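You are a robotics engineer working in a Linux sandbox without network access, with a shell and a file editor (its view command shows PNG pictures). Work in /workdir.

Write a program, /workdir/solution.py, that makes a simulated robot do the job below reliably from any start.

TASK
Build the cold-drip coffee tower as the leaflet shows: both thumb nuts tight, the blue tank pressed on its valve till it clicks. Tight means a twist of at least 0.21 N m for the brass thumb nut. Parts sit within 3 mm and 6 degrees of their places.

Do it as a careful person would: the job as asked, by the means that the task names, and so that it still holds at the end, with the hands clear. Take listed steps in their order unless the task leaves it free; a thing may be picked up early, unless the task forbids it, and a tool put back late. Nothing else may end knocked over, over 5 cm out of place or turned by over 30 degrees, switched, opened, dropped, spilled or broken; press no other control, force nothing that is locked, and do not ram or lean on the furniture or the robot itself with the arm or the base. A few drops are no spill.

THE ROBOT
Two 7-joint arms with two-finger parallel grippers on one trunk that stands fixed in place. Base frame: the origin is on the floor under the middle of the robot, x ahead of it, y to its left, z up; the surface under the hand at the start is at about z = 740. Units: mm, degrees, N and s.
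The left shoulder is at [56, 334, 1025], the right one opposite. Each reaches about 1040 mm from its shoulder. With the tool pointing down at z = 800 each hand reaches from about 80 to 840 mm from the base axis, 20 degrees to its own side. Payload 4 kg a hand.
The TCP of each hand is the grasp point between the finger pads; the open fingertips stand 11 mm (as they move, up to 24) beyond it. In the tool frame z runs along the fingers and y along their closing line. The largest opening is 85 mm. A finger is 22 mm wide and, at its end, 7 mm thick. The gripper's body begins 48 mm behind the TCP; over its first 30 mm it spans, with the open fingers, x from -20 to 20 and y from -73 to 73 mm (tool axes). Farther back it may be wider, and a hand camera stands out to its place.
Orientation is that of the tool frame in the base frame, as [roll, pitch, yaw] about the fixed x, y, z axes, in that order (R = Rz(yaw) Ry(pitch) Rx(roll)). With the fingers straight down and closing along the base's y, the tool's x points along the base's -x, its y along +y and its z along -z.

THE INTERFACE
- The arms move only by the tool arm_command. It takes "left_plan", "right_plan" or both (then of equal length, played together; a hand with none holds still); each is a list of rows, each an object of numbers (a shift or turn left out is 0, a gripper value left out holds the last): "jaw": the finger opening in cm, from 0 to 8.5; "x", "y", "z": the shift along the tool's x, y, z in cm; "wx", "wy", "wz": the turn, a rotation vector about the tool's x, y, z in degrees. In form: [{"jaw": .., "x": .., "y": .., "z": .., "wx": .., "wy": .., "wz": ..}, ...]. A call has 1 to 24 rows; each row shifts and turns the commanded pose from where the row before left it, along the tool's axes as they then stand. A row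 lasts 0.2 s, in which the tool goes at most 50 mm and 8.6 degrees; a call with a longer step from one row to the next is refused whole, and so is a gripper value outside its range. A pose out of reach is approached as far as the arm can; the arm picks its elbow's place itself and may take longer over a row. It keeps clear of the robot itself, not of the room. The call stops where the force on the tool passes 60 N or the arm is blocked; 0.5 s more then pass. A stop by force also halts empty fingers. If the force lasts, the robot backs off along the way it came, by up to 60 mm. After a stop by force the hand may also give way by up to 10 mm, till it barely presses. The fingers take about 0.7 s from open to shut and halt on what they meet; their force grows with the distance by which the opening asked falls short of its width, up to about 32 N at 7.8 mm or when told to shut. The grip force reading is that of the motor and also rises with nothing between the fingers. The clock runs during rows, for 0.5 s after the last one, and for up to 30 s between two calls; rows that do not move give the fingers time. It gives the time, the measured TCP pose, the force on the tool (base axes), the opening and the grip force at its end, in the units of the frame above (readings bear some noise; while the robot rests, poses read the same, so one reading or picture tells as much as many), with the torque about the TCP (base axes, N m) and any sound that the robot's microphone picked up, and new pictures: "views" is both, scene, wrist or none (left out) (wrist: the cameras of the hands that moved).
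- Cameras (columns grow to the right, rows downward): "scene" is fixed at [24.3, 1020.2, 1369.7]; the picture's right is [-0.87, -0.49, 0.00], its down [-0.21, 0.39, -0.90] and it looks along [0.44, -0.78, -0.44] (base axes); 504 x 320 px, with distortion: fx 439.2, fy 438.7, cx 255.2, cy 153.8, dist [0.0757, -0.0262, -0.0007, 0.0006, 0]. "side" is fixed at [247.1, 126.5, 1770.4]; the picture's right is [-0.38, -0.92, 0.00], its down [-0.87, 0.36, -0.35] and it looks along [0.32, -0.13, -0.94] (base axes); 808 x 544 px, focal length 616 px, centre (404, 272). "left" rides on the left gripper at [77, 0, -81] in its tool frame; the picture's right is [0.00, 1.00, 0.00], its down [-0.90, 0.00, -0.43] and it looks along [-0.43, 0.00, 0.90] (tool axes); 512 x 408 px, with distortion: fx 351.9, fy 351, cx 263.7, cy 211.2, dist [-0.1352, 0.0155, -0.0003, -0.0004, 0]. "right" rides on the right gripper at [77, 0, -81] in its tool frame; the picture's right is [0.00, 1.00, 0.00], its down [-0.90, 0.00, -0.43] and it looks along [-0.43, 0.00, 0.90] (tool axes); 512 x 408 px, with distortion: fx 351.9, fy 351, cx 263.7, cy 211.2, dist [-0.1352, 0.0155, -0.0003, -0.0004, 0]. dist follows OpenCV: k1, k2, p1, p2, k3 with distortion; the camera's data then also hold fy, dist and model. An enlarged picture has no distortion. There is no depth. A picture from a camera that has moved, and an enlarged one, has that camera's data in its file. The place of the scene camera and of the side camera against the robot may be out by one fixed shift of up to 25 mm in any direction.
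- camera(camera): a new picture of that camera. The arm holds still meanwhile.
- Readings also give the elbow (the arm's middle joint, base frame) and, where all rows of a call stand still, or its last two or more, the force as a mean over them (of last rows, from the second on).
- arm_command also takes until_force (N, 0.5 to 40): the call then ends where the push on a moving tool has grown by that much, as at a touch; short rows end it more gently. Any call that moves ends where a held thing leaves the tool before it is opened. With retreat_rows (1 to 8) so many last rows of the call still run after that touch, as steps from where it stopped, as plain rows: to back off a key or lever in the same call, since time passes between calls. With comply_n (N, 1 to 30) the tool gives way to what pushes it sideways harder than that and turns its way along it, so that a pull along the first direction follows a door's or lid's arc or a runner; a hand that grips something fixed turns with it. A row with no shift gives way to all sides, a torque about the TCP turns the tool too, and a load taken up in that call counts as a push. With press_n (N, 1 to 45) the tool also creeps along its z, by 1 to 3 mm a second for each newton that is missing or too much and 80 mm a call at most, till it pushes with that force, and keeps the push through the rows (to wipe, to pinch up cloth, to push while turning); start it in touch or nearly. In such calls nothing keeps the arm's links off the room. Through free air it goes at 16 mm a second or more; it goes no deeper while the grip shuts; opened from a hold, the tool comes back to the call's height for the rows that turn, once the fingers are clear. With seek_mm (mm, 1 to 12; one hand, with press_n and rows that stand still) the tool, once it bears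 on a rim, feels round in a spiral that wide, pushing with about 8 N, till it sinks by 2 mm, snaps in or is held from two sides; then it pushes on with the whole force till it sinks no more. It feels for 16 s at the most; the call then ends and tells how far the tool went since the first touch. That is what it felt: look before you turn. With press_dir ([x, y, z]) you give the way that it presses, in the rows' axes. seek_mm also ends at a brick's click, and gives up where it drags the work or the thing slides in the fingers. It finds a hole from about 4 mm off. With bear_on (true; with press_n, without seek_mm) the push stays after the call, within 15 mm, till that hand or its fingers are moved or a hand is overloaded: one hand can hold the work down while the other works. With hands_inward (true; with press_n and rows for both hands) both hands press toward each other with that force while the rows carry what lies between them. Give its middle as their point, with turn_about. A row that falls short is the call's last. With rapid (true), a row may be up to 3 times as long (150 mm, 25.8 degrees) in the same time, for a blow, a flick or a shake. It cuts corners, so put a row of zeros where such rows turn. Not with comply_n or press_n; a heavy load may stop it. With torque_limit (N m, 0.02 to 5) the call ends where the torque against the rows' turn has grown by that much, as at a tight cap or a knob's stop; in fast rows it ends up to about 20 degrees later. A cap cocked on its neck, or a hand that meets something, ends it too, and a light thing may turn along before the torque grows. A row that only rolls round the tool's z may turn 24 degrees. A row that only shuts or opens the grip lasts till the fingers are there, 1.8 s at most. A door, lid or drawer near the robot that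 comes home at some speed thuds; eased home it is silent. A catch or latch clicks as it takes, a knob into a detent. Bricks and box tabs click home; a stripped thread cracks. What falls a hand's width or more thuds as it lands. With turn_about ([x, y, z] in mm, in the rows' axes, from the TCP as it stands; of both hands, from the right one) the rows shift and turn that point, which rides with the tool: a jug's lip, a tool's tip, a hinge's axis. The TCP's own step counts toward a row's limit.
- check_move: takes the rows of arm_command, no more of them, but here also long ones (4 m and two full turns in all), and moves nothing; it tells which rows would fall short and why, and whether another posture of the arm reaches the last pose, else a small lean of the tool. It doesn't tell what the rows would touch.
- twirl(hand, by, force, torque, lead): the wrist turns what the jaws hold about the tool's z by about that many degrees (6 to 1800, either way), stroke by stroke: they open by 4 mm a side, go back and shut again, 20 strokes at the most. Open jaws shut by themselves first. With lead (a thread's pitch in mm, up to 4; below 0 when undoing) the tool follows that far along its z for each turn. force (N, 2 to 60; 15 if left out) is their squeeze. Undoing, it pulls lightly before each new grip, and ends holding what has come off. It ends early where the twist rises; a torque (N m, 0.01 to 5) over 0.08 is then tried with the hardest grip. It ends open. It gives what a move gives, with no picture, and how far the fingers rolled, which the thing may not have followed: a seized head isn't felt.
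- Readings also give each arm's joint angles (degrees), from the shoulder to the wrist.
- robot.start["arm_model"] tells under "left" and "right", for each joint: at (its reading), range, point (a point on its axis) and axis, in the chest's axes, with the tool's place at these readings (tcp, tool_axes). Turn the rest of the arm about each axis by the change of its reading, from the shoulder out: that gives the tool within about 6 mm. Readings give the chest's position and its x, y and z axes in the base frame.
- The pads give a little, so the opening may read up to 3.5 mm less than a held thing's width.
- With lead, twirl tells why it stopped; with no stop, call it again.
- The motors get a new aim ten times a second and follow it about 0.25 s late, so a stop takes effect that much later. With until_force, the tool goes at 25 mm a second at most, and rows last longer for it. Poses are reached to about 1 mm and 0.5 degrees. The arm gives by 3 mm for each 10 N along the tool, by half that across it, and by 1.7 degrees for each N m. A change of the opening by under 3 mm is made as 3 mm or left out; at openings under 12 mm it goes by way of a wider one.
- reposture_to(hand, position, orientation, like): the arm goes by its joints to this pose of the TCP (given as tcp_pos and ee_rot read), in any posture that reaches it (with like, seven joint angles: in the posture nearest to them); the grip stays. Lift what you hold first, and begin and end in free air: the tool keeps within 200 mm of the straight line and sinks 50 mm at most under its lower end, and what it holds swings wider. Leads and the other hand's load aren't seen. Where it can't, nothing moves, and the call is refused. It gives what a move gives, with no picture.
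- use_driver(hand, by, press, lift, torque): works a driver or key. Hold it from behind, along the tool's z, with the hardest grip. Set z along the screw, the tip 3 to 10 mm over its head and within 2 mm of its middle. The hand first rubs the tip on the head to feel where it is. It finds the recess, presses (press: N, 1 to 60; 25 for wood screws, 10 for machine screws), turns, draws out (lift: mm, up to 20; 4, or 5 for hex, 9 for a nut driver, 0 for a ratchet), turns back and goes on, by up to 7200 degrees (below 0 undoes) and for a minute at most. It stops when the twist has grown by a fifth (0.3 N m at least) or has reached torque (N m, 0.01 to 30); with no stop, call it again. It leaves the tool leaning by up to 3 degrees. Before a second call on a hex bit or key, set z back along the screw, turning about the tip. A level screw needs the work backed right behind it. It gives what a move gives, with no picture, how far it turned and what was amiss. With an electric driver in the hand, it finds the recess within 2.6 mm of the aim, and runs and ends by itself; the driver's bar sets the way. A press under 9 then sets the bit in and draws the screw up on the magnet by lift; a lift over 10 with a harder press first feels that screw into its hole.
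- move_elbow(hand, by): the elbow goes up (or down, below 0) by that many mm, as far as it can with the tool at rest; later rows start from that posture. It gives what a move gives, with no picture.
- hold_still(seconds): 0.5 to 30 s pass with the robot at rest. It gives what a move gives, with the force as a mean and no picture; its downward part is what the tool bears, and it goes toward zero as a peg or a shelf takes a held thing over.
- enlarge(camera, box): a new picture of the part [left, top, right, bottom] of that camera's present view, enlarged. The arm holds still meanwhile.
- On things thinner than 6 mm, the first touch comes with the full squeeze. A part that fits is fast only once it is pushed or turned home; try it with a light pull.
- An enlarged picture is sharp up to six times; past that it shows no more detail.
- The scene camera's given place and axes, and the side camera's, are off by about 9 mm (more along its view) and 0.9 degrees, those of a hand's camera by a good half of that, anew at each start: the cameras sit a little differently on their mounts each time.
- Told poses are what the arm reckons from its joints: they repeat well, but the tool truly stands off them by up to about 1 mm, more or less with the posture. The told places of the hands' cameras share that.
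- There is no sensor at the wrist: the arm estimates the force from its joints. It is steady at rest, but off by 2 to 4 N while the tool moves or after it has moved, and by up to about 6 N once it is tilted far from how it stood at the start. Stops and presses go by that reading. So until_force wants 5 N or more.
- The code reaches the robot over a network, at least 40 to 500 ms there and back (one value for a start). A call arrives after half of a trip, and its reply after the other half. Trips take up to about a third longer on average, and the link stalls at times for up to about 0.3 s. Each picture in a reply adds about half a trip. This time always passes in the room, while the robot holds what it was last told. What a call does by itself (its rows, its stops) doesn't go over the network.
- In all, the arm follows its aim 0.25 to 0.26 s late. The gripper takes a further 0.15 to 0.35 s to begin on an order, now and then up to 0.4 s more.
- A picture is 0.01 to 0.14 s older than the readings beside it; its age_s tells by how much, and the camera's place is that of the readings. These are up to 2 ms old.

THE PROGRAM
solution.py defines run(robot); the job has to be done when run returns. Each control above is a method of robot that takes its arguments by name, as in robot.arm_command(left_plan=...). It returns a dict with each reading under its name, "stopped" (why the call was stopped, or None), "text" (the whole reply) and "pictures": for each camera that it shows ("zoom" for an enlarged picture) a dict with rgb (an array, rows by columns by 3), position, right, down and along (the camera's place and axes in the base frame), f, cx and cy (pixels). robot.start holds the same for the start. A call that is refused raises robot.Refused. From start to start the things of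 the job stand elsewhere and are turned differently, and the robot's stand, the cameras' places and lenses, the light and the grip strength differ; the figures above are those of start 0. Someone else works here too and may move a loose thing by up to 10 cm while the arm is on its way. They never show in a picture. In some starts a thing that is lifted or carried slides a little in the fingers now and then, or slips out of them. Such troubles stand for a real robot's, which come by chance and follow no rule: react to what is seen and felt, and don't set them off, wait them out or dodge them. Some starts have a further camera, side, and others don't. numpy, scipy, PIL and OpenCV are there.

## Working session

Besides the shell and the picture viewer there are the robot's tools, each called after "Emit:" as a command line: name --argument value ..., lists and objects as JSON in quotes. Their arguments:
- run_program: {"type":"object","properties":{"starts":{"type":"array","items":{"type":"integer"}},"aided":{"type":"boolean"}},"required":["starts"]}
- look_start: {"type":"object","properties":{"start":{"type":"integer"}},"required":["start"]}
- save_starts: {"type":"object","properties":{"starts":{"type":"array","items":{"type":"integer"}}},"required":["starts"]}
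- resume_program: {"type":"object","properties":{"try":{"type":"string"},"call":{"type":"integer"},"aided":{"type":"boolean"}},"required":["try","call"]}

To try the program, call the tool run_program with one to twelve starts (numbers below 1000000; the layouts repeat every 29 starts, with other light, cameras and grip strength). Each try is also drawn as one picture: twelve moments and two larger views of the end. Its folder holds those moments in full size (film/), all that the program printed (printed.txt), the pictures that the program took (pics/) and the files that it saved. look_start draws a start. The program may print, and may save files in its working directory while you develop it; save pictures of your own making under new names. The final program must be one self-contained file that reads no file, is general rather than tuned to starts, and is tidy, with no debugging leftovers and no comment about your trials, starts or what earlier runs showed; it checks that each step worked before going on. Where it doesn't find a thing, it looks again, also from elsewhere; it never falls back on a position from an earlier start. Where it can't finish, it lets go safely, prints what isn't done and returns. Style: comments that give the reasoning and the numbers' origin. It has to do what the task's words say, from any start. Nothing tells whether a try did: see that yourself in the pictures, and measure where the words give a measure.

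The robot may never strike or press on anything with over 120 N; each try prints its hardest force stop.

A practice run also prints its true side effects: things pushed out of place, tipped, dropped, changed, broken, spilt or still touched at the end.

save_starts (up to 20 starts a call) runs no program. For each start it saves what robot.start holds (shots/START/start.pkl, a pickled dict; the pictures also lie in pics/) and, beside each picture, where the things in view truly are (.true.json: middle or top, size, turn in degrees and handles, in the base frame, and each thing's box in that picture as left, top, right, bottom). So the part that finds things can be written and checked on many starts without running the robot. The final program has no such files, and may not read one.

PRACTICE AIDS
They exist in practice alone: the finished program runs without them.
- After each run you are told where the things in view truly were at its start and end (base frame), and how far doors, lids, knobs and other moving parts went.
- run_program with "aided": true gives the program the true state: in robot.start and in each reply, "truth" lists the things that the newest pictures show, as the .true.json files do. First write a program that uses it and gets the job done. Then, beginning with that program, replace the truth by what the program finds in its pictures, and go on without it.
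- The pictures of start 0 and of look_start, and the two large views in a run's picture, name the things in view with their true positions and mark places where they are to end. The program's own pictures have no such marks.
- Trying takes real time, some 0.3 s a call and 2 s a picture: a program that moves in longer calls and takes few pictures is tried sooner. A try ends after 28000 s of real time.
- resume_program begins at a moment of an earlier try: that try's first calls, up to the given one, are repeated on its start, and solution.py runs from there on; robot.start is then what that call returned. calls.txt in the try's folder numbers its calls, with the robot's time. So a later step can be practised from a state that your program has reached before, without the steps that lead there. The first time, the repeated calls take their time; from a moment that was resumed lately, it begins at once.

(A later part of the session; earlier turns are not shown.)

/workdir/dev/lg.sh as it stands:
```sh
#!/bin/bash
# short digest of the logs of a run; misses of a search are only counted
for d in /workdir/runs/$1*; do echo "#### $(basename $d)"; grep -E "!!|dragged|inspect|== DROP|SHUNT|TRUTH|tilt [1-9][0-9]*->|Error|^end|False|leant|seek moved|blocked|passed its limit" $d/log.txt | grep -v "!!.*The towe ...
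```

Emit:
run_program --starts '[33,46,47,48]' --aided true

```text
start 33: the program ran to its end; ended at 3139 s after 1452 calls; force stops 0; side effects: none; picture: runs/031_start33/film.png
truly, at the start (base frame, mm): tower base middle [520.0, -47.0, 849.0], turned -71.0 degrees; clear carafe middle [586.0, 114.0, 770.0], turned 2.0 degrees; black funnel middle [796.0, 382.0, 748.0], turned 123.0 degrees; dark shelf board middle [547.0, 285.0, 746.0], turned 66.0 degrees; amber grounds cup middle [703.0, 89.0, 767.0], turned -38.0 degrees; mesh filter middle [676.0, -52.0, 761.0], turned -156.0 degrees; white drip spreader middle [719.0, 200.0, 747.0], turned 30.0 degrees; pale shelf board middle [702.0, -317.0, 746.0], turned -94.0 degrees; steel drip valve middle [594.0, -344.0, 761.0], turned 45.0 degrees; wooden tank lid middle [460.0, -237.0, 752.0], turned -52.0 degrees; brass thumb nut middle [470.0, -346.0, 747.0], turned -7.0 degrees; brass thumb nut middle [421.0, -366.0, 747.0], turned -7.0 degrees; blue water tank middle [657.0, -169.0, 773.0], turned 172.0 degrees
truly, at the end (base frame, mm): tower base middle [520.0, -47.0, 849.0], turned -71.0 degrees; clear carafe middle [520.0, -48.0, 792.0], turned 16.0 degrees; black funnel middle [521.0, -48.0, 822.0], turned 76.0 degrees; dark shelf board middle [520.0, -47.0, 858.0], turned 109.0 degrees; amber grounds cup middle [519.0, -48.0, 869.0], turned -23.0 degrees; mesh filter middle [518.0, -48.0, 866.0], turned -134.0 degrees; white drip spreader middle [519.0, -48.0, 896.0], turned -3.0 degrees; pale shelf board middle [520.0, -48.0, 942.0], turned 109.0 degrees; steel drip valve middle [520.0, -47.0, 947.0], turned 102.0 degrees; wooden tank lid middle [521.0, -47.0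, 1023.0], turned -38.0 degrees; brass thumb nut middle [497.0, 19.0, 955.0], turned -38.0 degrees; brass thumb nut middle [543.0, -113.0, 955.0], turned -8.0 degrees; blue water tank middle [520.0, -47.0, 985.0], turned 98.0 degrees
The tower stands, with both nuts tight and the tank clicked home.

start 46: the program ran to its end; ended at 3272 s after 1453 calls; force stops 0; side effects: none; picture: runs/031_start46/film.png
truly, at the start (base frame, mm): tower base middle [662.0, 28.0, 849.0], turned 3.0 degrees; clear carafe middle [703.0, 201.0, 770.0], turned 129.0 degrees; black funnel middle [616.0, 162.0, 748.0], turned 86.0 degrees; dark shelf board middle [469.0, 265.0, 746.0], turned -98.0 degrees; amber grounds cup middle [636.0, 366.0, 767.0], turned 169.0 degrees; mesh filter middle [455.0, 480.0, 761.0], turned 88.0 degrees; white drip spreader middle [606.0, 252.0, 747.0], turned 28.0 degrees; pale shelf board middle [550.0, -159.0, 746.0], turned -87.0 degrees; steel drip valve middle [534.0, -325.0, 761.0], turned -130.0 degrees; wooden tank lid middle [671.0, -169.0, 752.0], turned -156.0 degrees; brass thumb nut middle [431.0, -138.0, 747.0], turned 123.0 degrees; brass thumb nut middle [751.0, -265.0, 747.0], turned -90.0 degrees; blue water tank middle [449.0, 26.0, 773.0], turned -143.0 degrees
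truly, at the end (base frame, mm): tower base middle [575.0, 45.0, 849.0], turned -13.0 degrees; clear carafe middle [576.0, 45.0, 792.0], turned 12.0 degrees; black funnel middle [576.0, 45.0, 822.0], turned 122.0 degrees; dark shelf board middle [576.0, 44.0, 858.0], turned -13.0 degrees; amber grounds cup middle [575.0, 44.0, 869.0], turned -39.0 degrees; mesh filter middle [575.0, 43.0, 866.0], turned 27.0 degrees; white drip spreader middle [575.0, 43.0, 896.0], turned 15.0 degrees; pale shelf board middle [575.0, 45.0, 942.0], turned -14.0 degrees; wooden tank lid middle [576.0, 45.0, 1023.0], turned -145.0 degrees; brass thumb nut middle [507.0, 61.0, 955.0], turned 107.0 degrees; brass thumb nut middle [643.0, 28.0, 955.0], turned -40.0 degrees; blue water tank middle [576.0, 45.0, 985.0], turned -81.0 degrees
The tower stands, with both nuts tight and the tank clicked home.

start 47: the program ran to its end; ended at 2203 s after 980 calls; force stops 0; side effects: none; picture: runs/031_start47/film.png
truly, at the start (base frame, mm): tower base middle [635.0, 5.0, 849.0], turned 66.0 degrees; clear carafe middle [424.0, 63.0, 770.0], turned -176.0 degrees; black funnel middle [471.0, -22.0, 748.0], turned -31.0 degrees; dark shelf board middle [521.0, 255.0, 746.0], turned 6.0 degrees; amber grounds cup middle [780.0, -243.0, 767.0], turned -81.0 degrees; mesh filter middle [776.0, 8.0, 761.0], turned -62.0 degrees; white drip spreader middle [753.0, 201.0, 747.0], turned 96.0 degrees; pale shelf board middle [665.0, -338.0, 746.0], turned 85.0 degrees; steel drip valve middle [638.0, -510.0, 761.0], turned 23.0 degrees; wooden tank lid middle [560.0, -171.0, 752.0], turned 166.0 degrees; brass thumb nut middle [822.0, -323.0, 747.0], turned -152.0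 degrees; brass thumb nut middle [429.0, -247.0, 747.0], turned 153.0 degrees; blue water tank middle [465.0, -139.0, 773.0], turned -13.0 degrees
truly, at the end (base frame, mm): tower base middle [619.0, 19.0, 849.0], turned 78.0 degrees; clear carafe middle [618.0, 19.0, 792.0], turned 165.0 degrees; black funnel middle [617.0, 19.0, 822.0], turned -54.0 degrees; dark shelf board middle [618.0, 19.0, 858.0], turned -102.0 degrees; amber grounds cup middle [618.0, 19.0, 869.0], turned -55.0 degrees; mesh filter middle [618.0, 19.0, 866.0], turned -66.0 degrees; white drip spreader middle [618.0, 19.0, 896.0], turned 46.0 degrees; pale shelf board middle [618.0, 19.0, 942.0], turned -102.0 degrees; steel drip valve middle [618.0, 18.0, 947.0], turned 85.0 degrees; wooden tank lid middle [618.0, 19.0, 1023.0], turned -176.0 degrees; brass thumb nut middle [633.0, 88.0, 955.0], turned -92.0 degrees; brass thumb nut middle [604.0, -49.0, 955.0], turned 119.0 degrees; blue water tank middle [618.0, 18.0, 985.0], turned -10.0 degrees
The tower stands, with both nuts tight and the tank clicked home.

start 48: the program ran to its end; ended at 2384 s after 1016 calls; force stops 0; side effects: none; picture: runs/031_start48/film.png
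truly, at the start (base frame, mm): tower base middle [557.0, -62.0, 849.0], turned -97.0 degrees; clear carafe middle [514.0, 165.0, 770.0], turned -33.0 degrees; black funnel middle [440.0, 80.0, 748.0], turned -92.0 degrees; dark shelf board middle [667.0, 188.0, 746.0], turned -77.0 degrees; amber grounds cup middle [719.0, 3.0, 767.0], turned -81.0 degrees; mesh filter middle [378.0, 257.0, 761.0], turned -142.0 degrees; white drip spreader middle [495.0, 259.0, 747.0], turned 63.0 degrees; pale shelf board middle [605.0, -426.0, 746.0], turned -118.0 degrees; steel drip valve middle [729.0, -307.0, 761.0], turned -103.0 degrees; wooden tank lid middle [677.0, -102.0, 752.0], turned 115.0 degrees; brass thumb nut middle [449.0, -29.0, 747.0], turned -124.0 degrees; brass thumb nut middle [471.0, -531.0, 747.0], turned -115.0 degrees; blue water tank middle [431.0, -119.0, 773.0], turned -122.0 degrees; leaflet middle [895.0, -132.0, 873.0], turned -83.0 degrees
truly, at the end (base frame, mm): tower base middle [556.0, -62.0, 849.0], turned -96.0 degrees; clear carafe middle [556.0, -62.0, 792.0], turned -39.0 degrees; black funnel middle [556.0, -63.0, 822.0], turned -91.0 degrees; dark shelf board middle [557.0, -62.0, 858.0], turned -96.0 degrees; amber grounds cup middle [556.0, -61.0, 869.0], turned 73.0 degrees; mesh filter middle [556.0, -61.0, 866.0], turned -175.0 degrees; white drip spreader middle [556.0, -62.0, 896.0], turned 76.0 degrees; pale shelf board middle [557.0, -62.0, 942.0], turned -96.0 degrees; steel drip valve middle [558.0, -62.0, 947.0], turned -105.0 degrees; wooden tank lid middle [558.0, -61.0, 1023.0], turned 123.0 degrees; brass thumb nut middle [548.0, -131.0, 955.0], turned 70.0 degrees; brass thumb nut middle [564.0, 8.0, 955.0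], turned -84.0 degrees; blue water tank middle [558.0, -62.0, 985.0], turned -141.0 degrees
The tower stands, with both nuts tight and the tank clicked home.
```

```bash
cd /workdir; cat /tmp/t17.out; sed -i 's/| uniq -f2/| grep -vE "ins .* tilt [0-3] .* tilt 0( dyaw.*)?$" | uniq -f2/; s/s\/inspect\/ins\/;/s\/inspect\/ins\/; s\/ row [0-9]* at\/\/;/' dev/lg.sh; dev/lg.sh 031
```

```text
start7 1025 cup true 90 got 90 e 1.5 d 90 m 1.46 low -0.3
start7 2032 lid true 151 got 149 e 0.9 d 53 m 1.46 low -0.5
start7 2087 lid true 151 got 149 e 0.8 d 54 m 1.38 low -0.4
start7 2148 lid true 151 got 149 e 0.7 d 54 m 1.37 low -0.6
start36 428 nut true 0 got 179 e 4.1 d None m 0.59 low 213.8
start36 229 carafe true 71 got 107 e 38.3 d None m 0.52 low 11.8
absent [(0.34, 'lid'), (0.35, 'carafe'), (0.42, 'spreader'), (0.46, 'spreader'), (0.51, 'tank')]
6 of 150 time 16.6
carafe min m 1.03; cup min m 1.24; dark board min m 2.09; filter min m 0.83; funnel min m 1.56; lid min m 1.21; nut min m 0.93; pale board min m 2.15; spreader min m 1.92; tank min m 1.21; valve min m 0.87; #### 031_start33
== DROP carafe #94 [585 114 80]
 #149 ins carafe at [620 36] m=1.21 tilt 90 err [-0 1.4 -0.2] tilt 90
 TRUTH odd {'carafe': [([627, 36, 769], 90)]}
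 plan carafe at [601 52] left pitch 4 az 331->60 cost 12.8 RELAY [605 154] tilt 90->90
 #181 ins carafe at [620 180] m=1.37 tilt 90 err [-0.5 0.9 -0.2] tilt 90
 plan carafe at [608 152] left pitch -44 az 60->-90 cost 13.6 RELAY [600 140] tilt 90->0
 !! #253 the funnel is not where it should be.
== DROP funnel #298 [729 379 80]
== DROP dark board #374 [555 209 79]
== DROP cup #442 [614 23 147]
== DROP spreader #553 [663 123 79]
== DROP pale board #625 [ 702 -316 80]
== DROP nut #696 [ 496 -269 127]
== DROP nut #743 [ 508 -209 184]
 #773 ins nut at [ 508 -242] m=1.25 tilt 179 err [0.4 0.3 0.2] tilt 180
 TRUTH odd {'nut': [([507, -244, 747], 180)]}
 plan nut at [ 507 -244] right pitch -4 az 161->120 cost 17.5 RELAY [ 520 -300] tilt 179->180
 #803 ins nut at [ 520 -300] m=1.20 tilt 179 err [ 0.6 0.5 -0.1] tilt 180
 plan nut at [ 520 -301] right pitch -36 az 132->120 cost 29.5 RELAY [ 544 -286] tilt 179->90
 #833 ins nut at [ 540 -280] m=0.84 tilt 90 low 1.1 err [0.3 0.8 0.8] tilt 90
 plan nut at [ 544 -286] right pitch -44 az 121->90 cost 16.3 RELAY [ 560 -200] tilt 90->0
 !! #838 the right arm does not get to its place.
 #893 ins nut at [ 539 -279] m=1.07 tilt 90 err [0.4 0.8 0.5] tilt 90
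 TRUTH odd {'nut': [([540, -281, 754], 90)]}
 plan nut at [ 544 -286] right pitch -44 az 121->90 cost 22 RELAY [ 560 -220] tilt 90->0
== DROP valve #1065 [ 594 -345 69]
== DROP tank #1138 [ 645 -158 191]
 (1 misses)
 #1200 ins tank at [ 564 -188] m=1.11 tilt 90 err [ 0.2 1 -0.6] tilt 90
 TRUTH odd {'tank': [([597, -179, 769], 90)]}
 SHUNT tank right [ 598 -181 768 98 28] -> [ 659 -203 768 73 28] jaw 76 cost 26.6
 (1 misses)
 #1270 ins tank at [ 652 -200] m=1.54 tilt 90 err [0.7 0.3 0.3] tilt 90
 TRUTH odd {'tank': [([623, -195, 769], 90)]}
 plan tank at [ 656 -201] right pitch -4 az -11->90 cost 12.5 RELAY [ 660 -207] tilt 90->90
 #1301 ins tank at [ 660 -240] m=1.77 tilt 90 err [ 0.5 0.4 -0.1] tilt 90
 plan tank at [ 661 -208] right pitch -44 az 270->90 cost 13.4 RELAY [ 660 -220] tilt 90->0
== DROP lid #1395 [ 463 -234 171]
end 1452 3139.1 {}
#### 031_start46
== DROP tank #98 [ 465 -110 80]
 #151 ins tank at [492 -44] m=1.40 tilt 89 err [ 0.7 0.6 -0.1] tilt 90
 TRUTH odd {'tank': [([510, -12, 769], 90)]}
 #181 ins tank at [480 40] m=1.63 tilt 180 low -1.1 err [-1.4 -1.3 -1 ] tilt 180
 !! #187 the tank is not where it should be.
 #218 ins tank at [426 25] m=1.64 tilt 180 err [-1 -1.4 -0.8] tilt 180
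 TRUTH odd {'tank': [([427, 26, 773], 180)]}
 #254 ins tank at [426 25] m=1.56 tilt 180 low -1.3 err [-1.2 -1.4 -1.2] tilt 180
 TRUTH odd {'tank': [([427, 26, 773], 180)]}
 dragged to [574 44] -14
== DROP carafe #270 [635 131 135]
 #327 ins carafe at [412 32] m=1.06 tilt 180 low 6.4 err [-304.1 -72.5 7.5] tilt 90
 #335 ins tank at [426 25] m=1.79 tilt 0 err [-1.2 -1.5 -0.5] tilt 180
 TRUTH odd {'carafe': [([730, 97, 769], 90)], 'tank': [([427, 26, 773], 180)]}
 plan carafe at [426 24] right pitch -44 az 165->-60 cost 22.5 RELAY [ 605 -254] tilt 180->90
 #375 ins carafe at [ 620 -280] m=0.70 tilt 90 err [-121.8 -385.8 -0 ] tilt 90
 plan carafe at [ 593 -263] right pitch -44 az 300->60 cost 15.6 RELAY [ 680 -260] tilt 90->0
 #413 ins carafe at [ 680 -260] m=1.02 tilt 180 low 7.5 err [ -49.5 -359 8.6] tilt 90
 plan carafe at [ 681 -262] right pitch -44 az 135->90 cost 19.9 RELAY [ 660 -290] tilt 180->90
 #456 ins carafe at [ 660 -260] m=0.79 tilt 90 err [ -71.2 -363.2 -0.2] tilt 90
 plan carafe at [ 659 -296] right pitch -36 az 90->90 cost 13.6 RELAY [ 660 -260] tilt 90->0
 #495 ins carafe at [ 660 -260] m=0.73 tilt 179 err [ -69.7 -353.6 0.6] tilt 90
 plan carafe at [ 661 -257] right pitch -36 az 86->90 cost 19.8 RELAY [ 660 -290] tilt 179->90
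 #531 ins carafe at [ 660 -260] m=0.81 tilt 90 err [ -71.9 -355.9 -0.1] tilt 90
 plan carafe at [ 658 -289] right pitch -36 az 91->90 cost 13.6 RELAY [ 660 -260] tilt 90->0
 #565 ins carafe at [ 660 -260] m=0.72 tilt 0 low -1.1 err [ -70.7 -355.6 0 ] tilt 90
 !! #567 the carafe is not where it should be.
 #623 ins carafe at [724 88] m=1.19 tilt 90 err [-1.1 -1 -0.6] tilt 90
 TRUTH odd {'carafe': [([730, 97, 769], 90)]}
 plan carafe at [703 112] left pitch 4 az 328->-60 cost 15.2 RELAY [485 446] tilt 90->90
 #667 ins carafe at [500 420] m=1.37 tilt 90 err [-0.4 -1.5 -0.1] tilt 90
 plan carafe at [486 446] left pitch -44 az 300->-90 cost 14.7 RELAY [540 400] tilt 90->0
== DROP funnel #750 [598 131 165]
== DROP cup #847 [633 315 80]
 #900 ins cup at [628 380] m=1.57 tilt 76 err [-0.6 -1.2 0.4] tilt 76
 TRUTH odd {'cup': [([629, 412, 767], 76)]}
 plan cup at [630 385] left pitch -44 az 94->-60 cost 11.9 RELAY [580 360] tilt 76->0
== DROP filter #984 [454 478 57]
 !! #1180 SLIP
== DROP lid #1391 [ 665 -157 147]
end 1453 3272 {}
#### 031_start47
 dragged to [619 21] 78
== DROP funnel #160 [471 -23 129]
 !! #195 the funnel is not where it should be.
== DROP dark board #281 [520 258 80]
 !! #334 SLIP
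== DROP pale board #590 [ 671 -206 106]
== DROP valve #822 [ 670 -364 80]
== DROP tank #891 [ 466 -138 80]
end 980 2203.3 {}
#### 031_start48
== DROP dark board #163 [639 92 183]
== DROP cup #229 [719 6 80]
 #284 ins cup at [740 88] m=1.41 tilt 76 err [0.6 0.6 0.2] tilt 76
 TRUTH odd {'cup': [([736, 68, 767], 76)]}
 SHUNT cup left [734 70 767 -16 28] -> [620 143 768 -79 28] jaw 74 cost 23.3
 #301 ins cup at [620 140] m=1.54 tilt 76 err [ 0.5 1.3 -0.2] tilt 76
 plan cup at [602 132] left pitch -20 az 16->-120 cost 13.8 RELAY [600 120] tilt 76->0
== DROP spreader #420 [495 261 80]
== DROP pale board #496 [ 615 -289 102]
== DROP nut #569 [449 -30 118]
== DROP nut #609 [452 -27 71]
== DROP valve #776 [ 697 -251 93]
 #829 ins valve at [ 703 -243] m=1.28 tilt 57 err [-0.2 -0.6 0.1] tilt 56
 TRUTH odd {'valve': [([703, -252, 755], 56)]}
 plan valve at [ 707 -270] right pitch -28 az 102->60 cost 10.3 RELAY [ 620 -280] tilt 57->0
== DROP tank #914 [ 429 -119 136]
end 1016 2383.8 {}
```

```bash
cd /workdir; ls; wc -l src/*.py; cat mk.sh; ls runs | tail -20
```

```text
__pycache__
dev
final.py
mk.sh
mont.py
mv.py
pics
runs
shots
show_truth.py
solution.py
src
start0
   451 src/a_model.py
   173 src/b_vision.py
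   178 src/c_arm.py
   153 src/d_plan.py
   151 src/e_find.py
   775 src/f_job.py
   117 src/z_dev.py
  1998 total
#!/bin/bash
cd /workdir/src
cat [a-y]_*.py > ../final.py
if [ "$1" = final ]; then cp ../final.py ../solution.py; else cat ../final.py z_dev.py $1 > ../solution.py; fi
python3 -m py_compile ../solution.py
026_start36
027_start31
027_start33
027_start36
027_start37
028_start36
028_start42
028_start43
028_start44
029_start33
029_start36
029_start44
029_start45
030_start36
030_start44
030_start45
031_start33
031_start46
031_start47
031_start48
```

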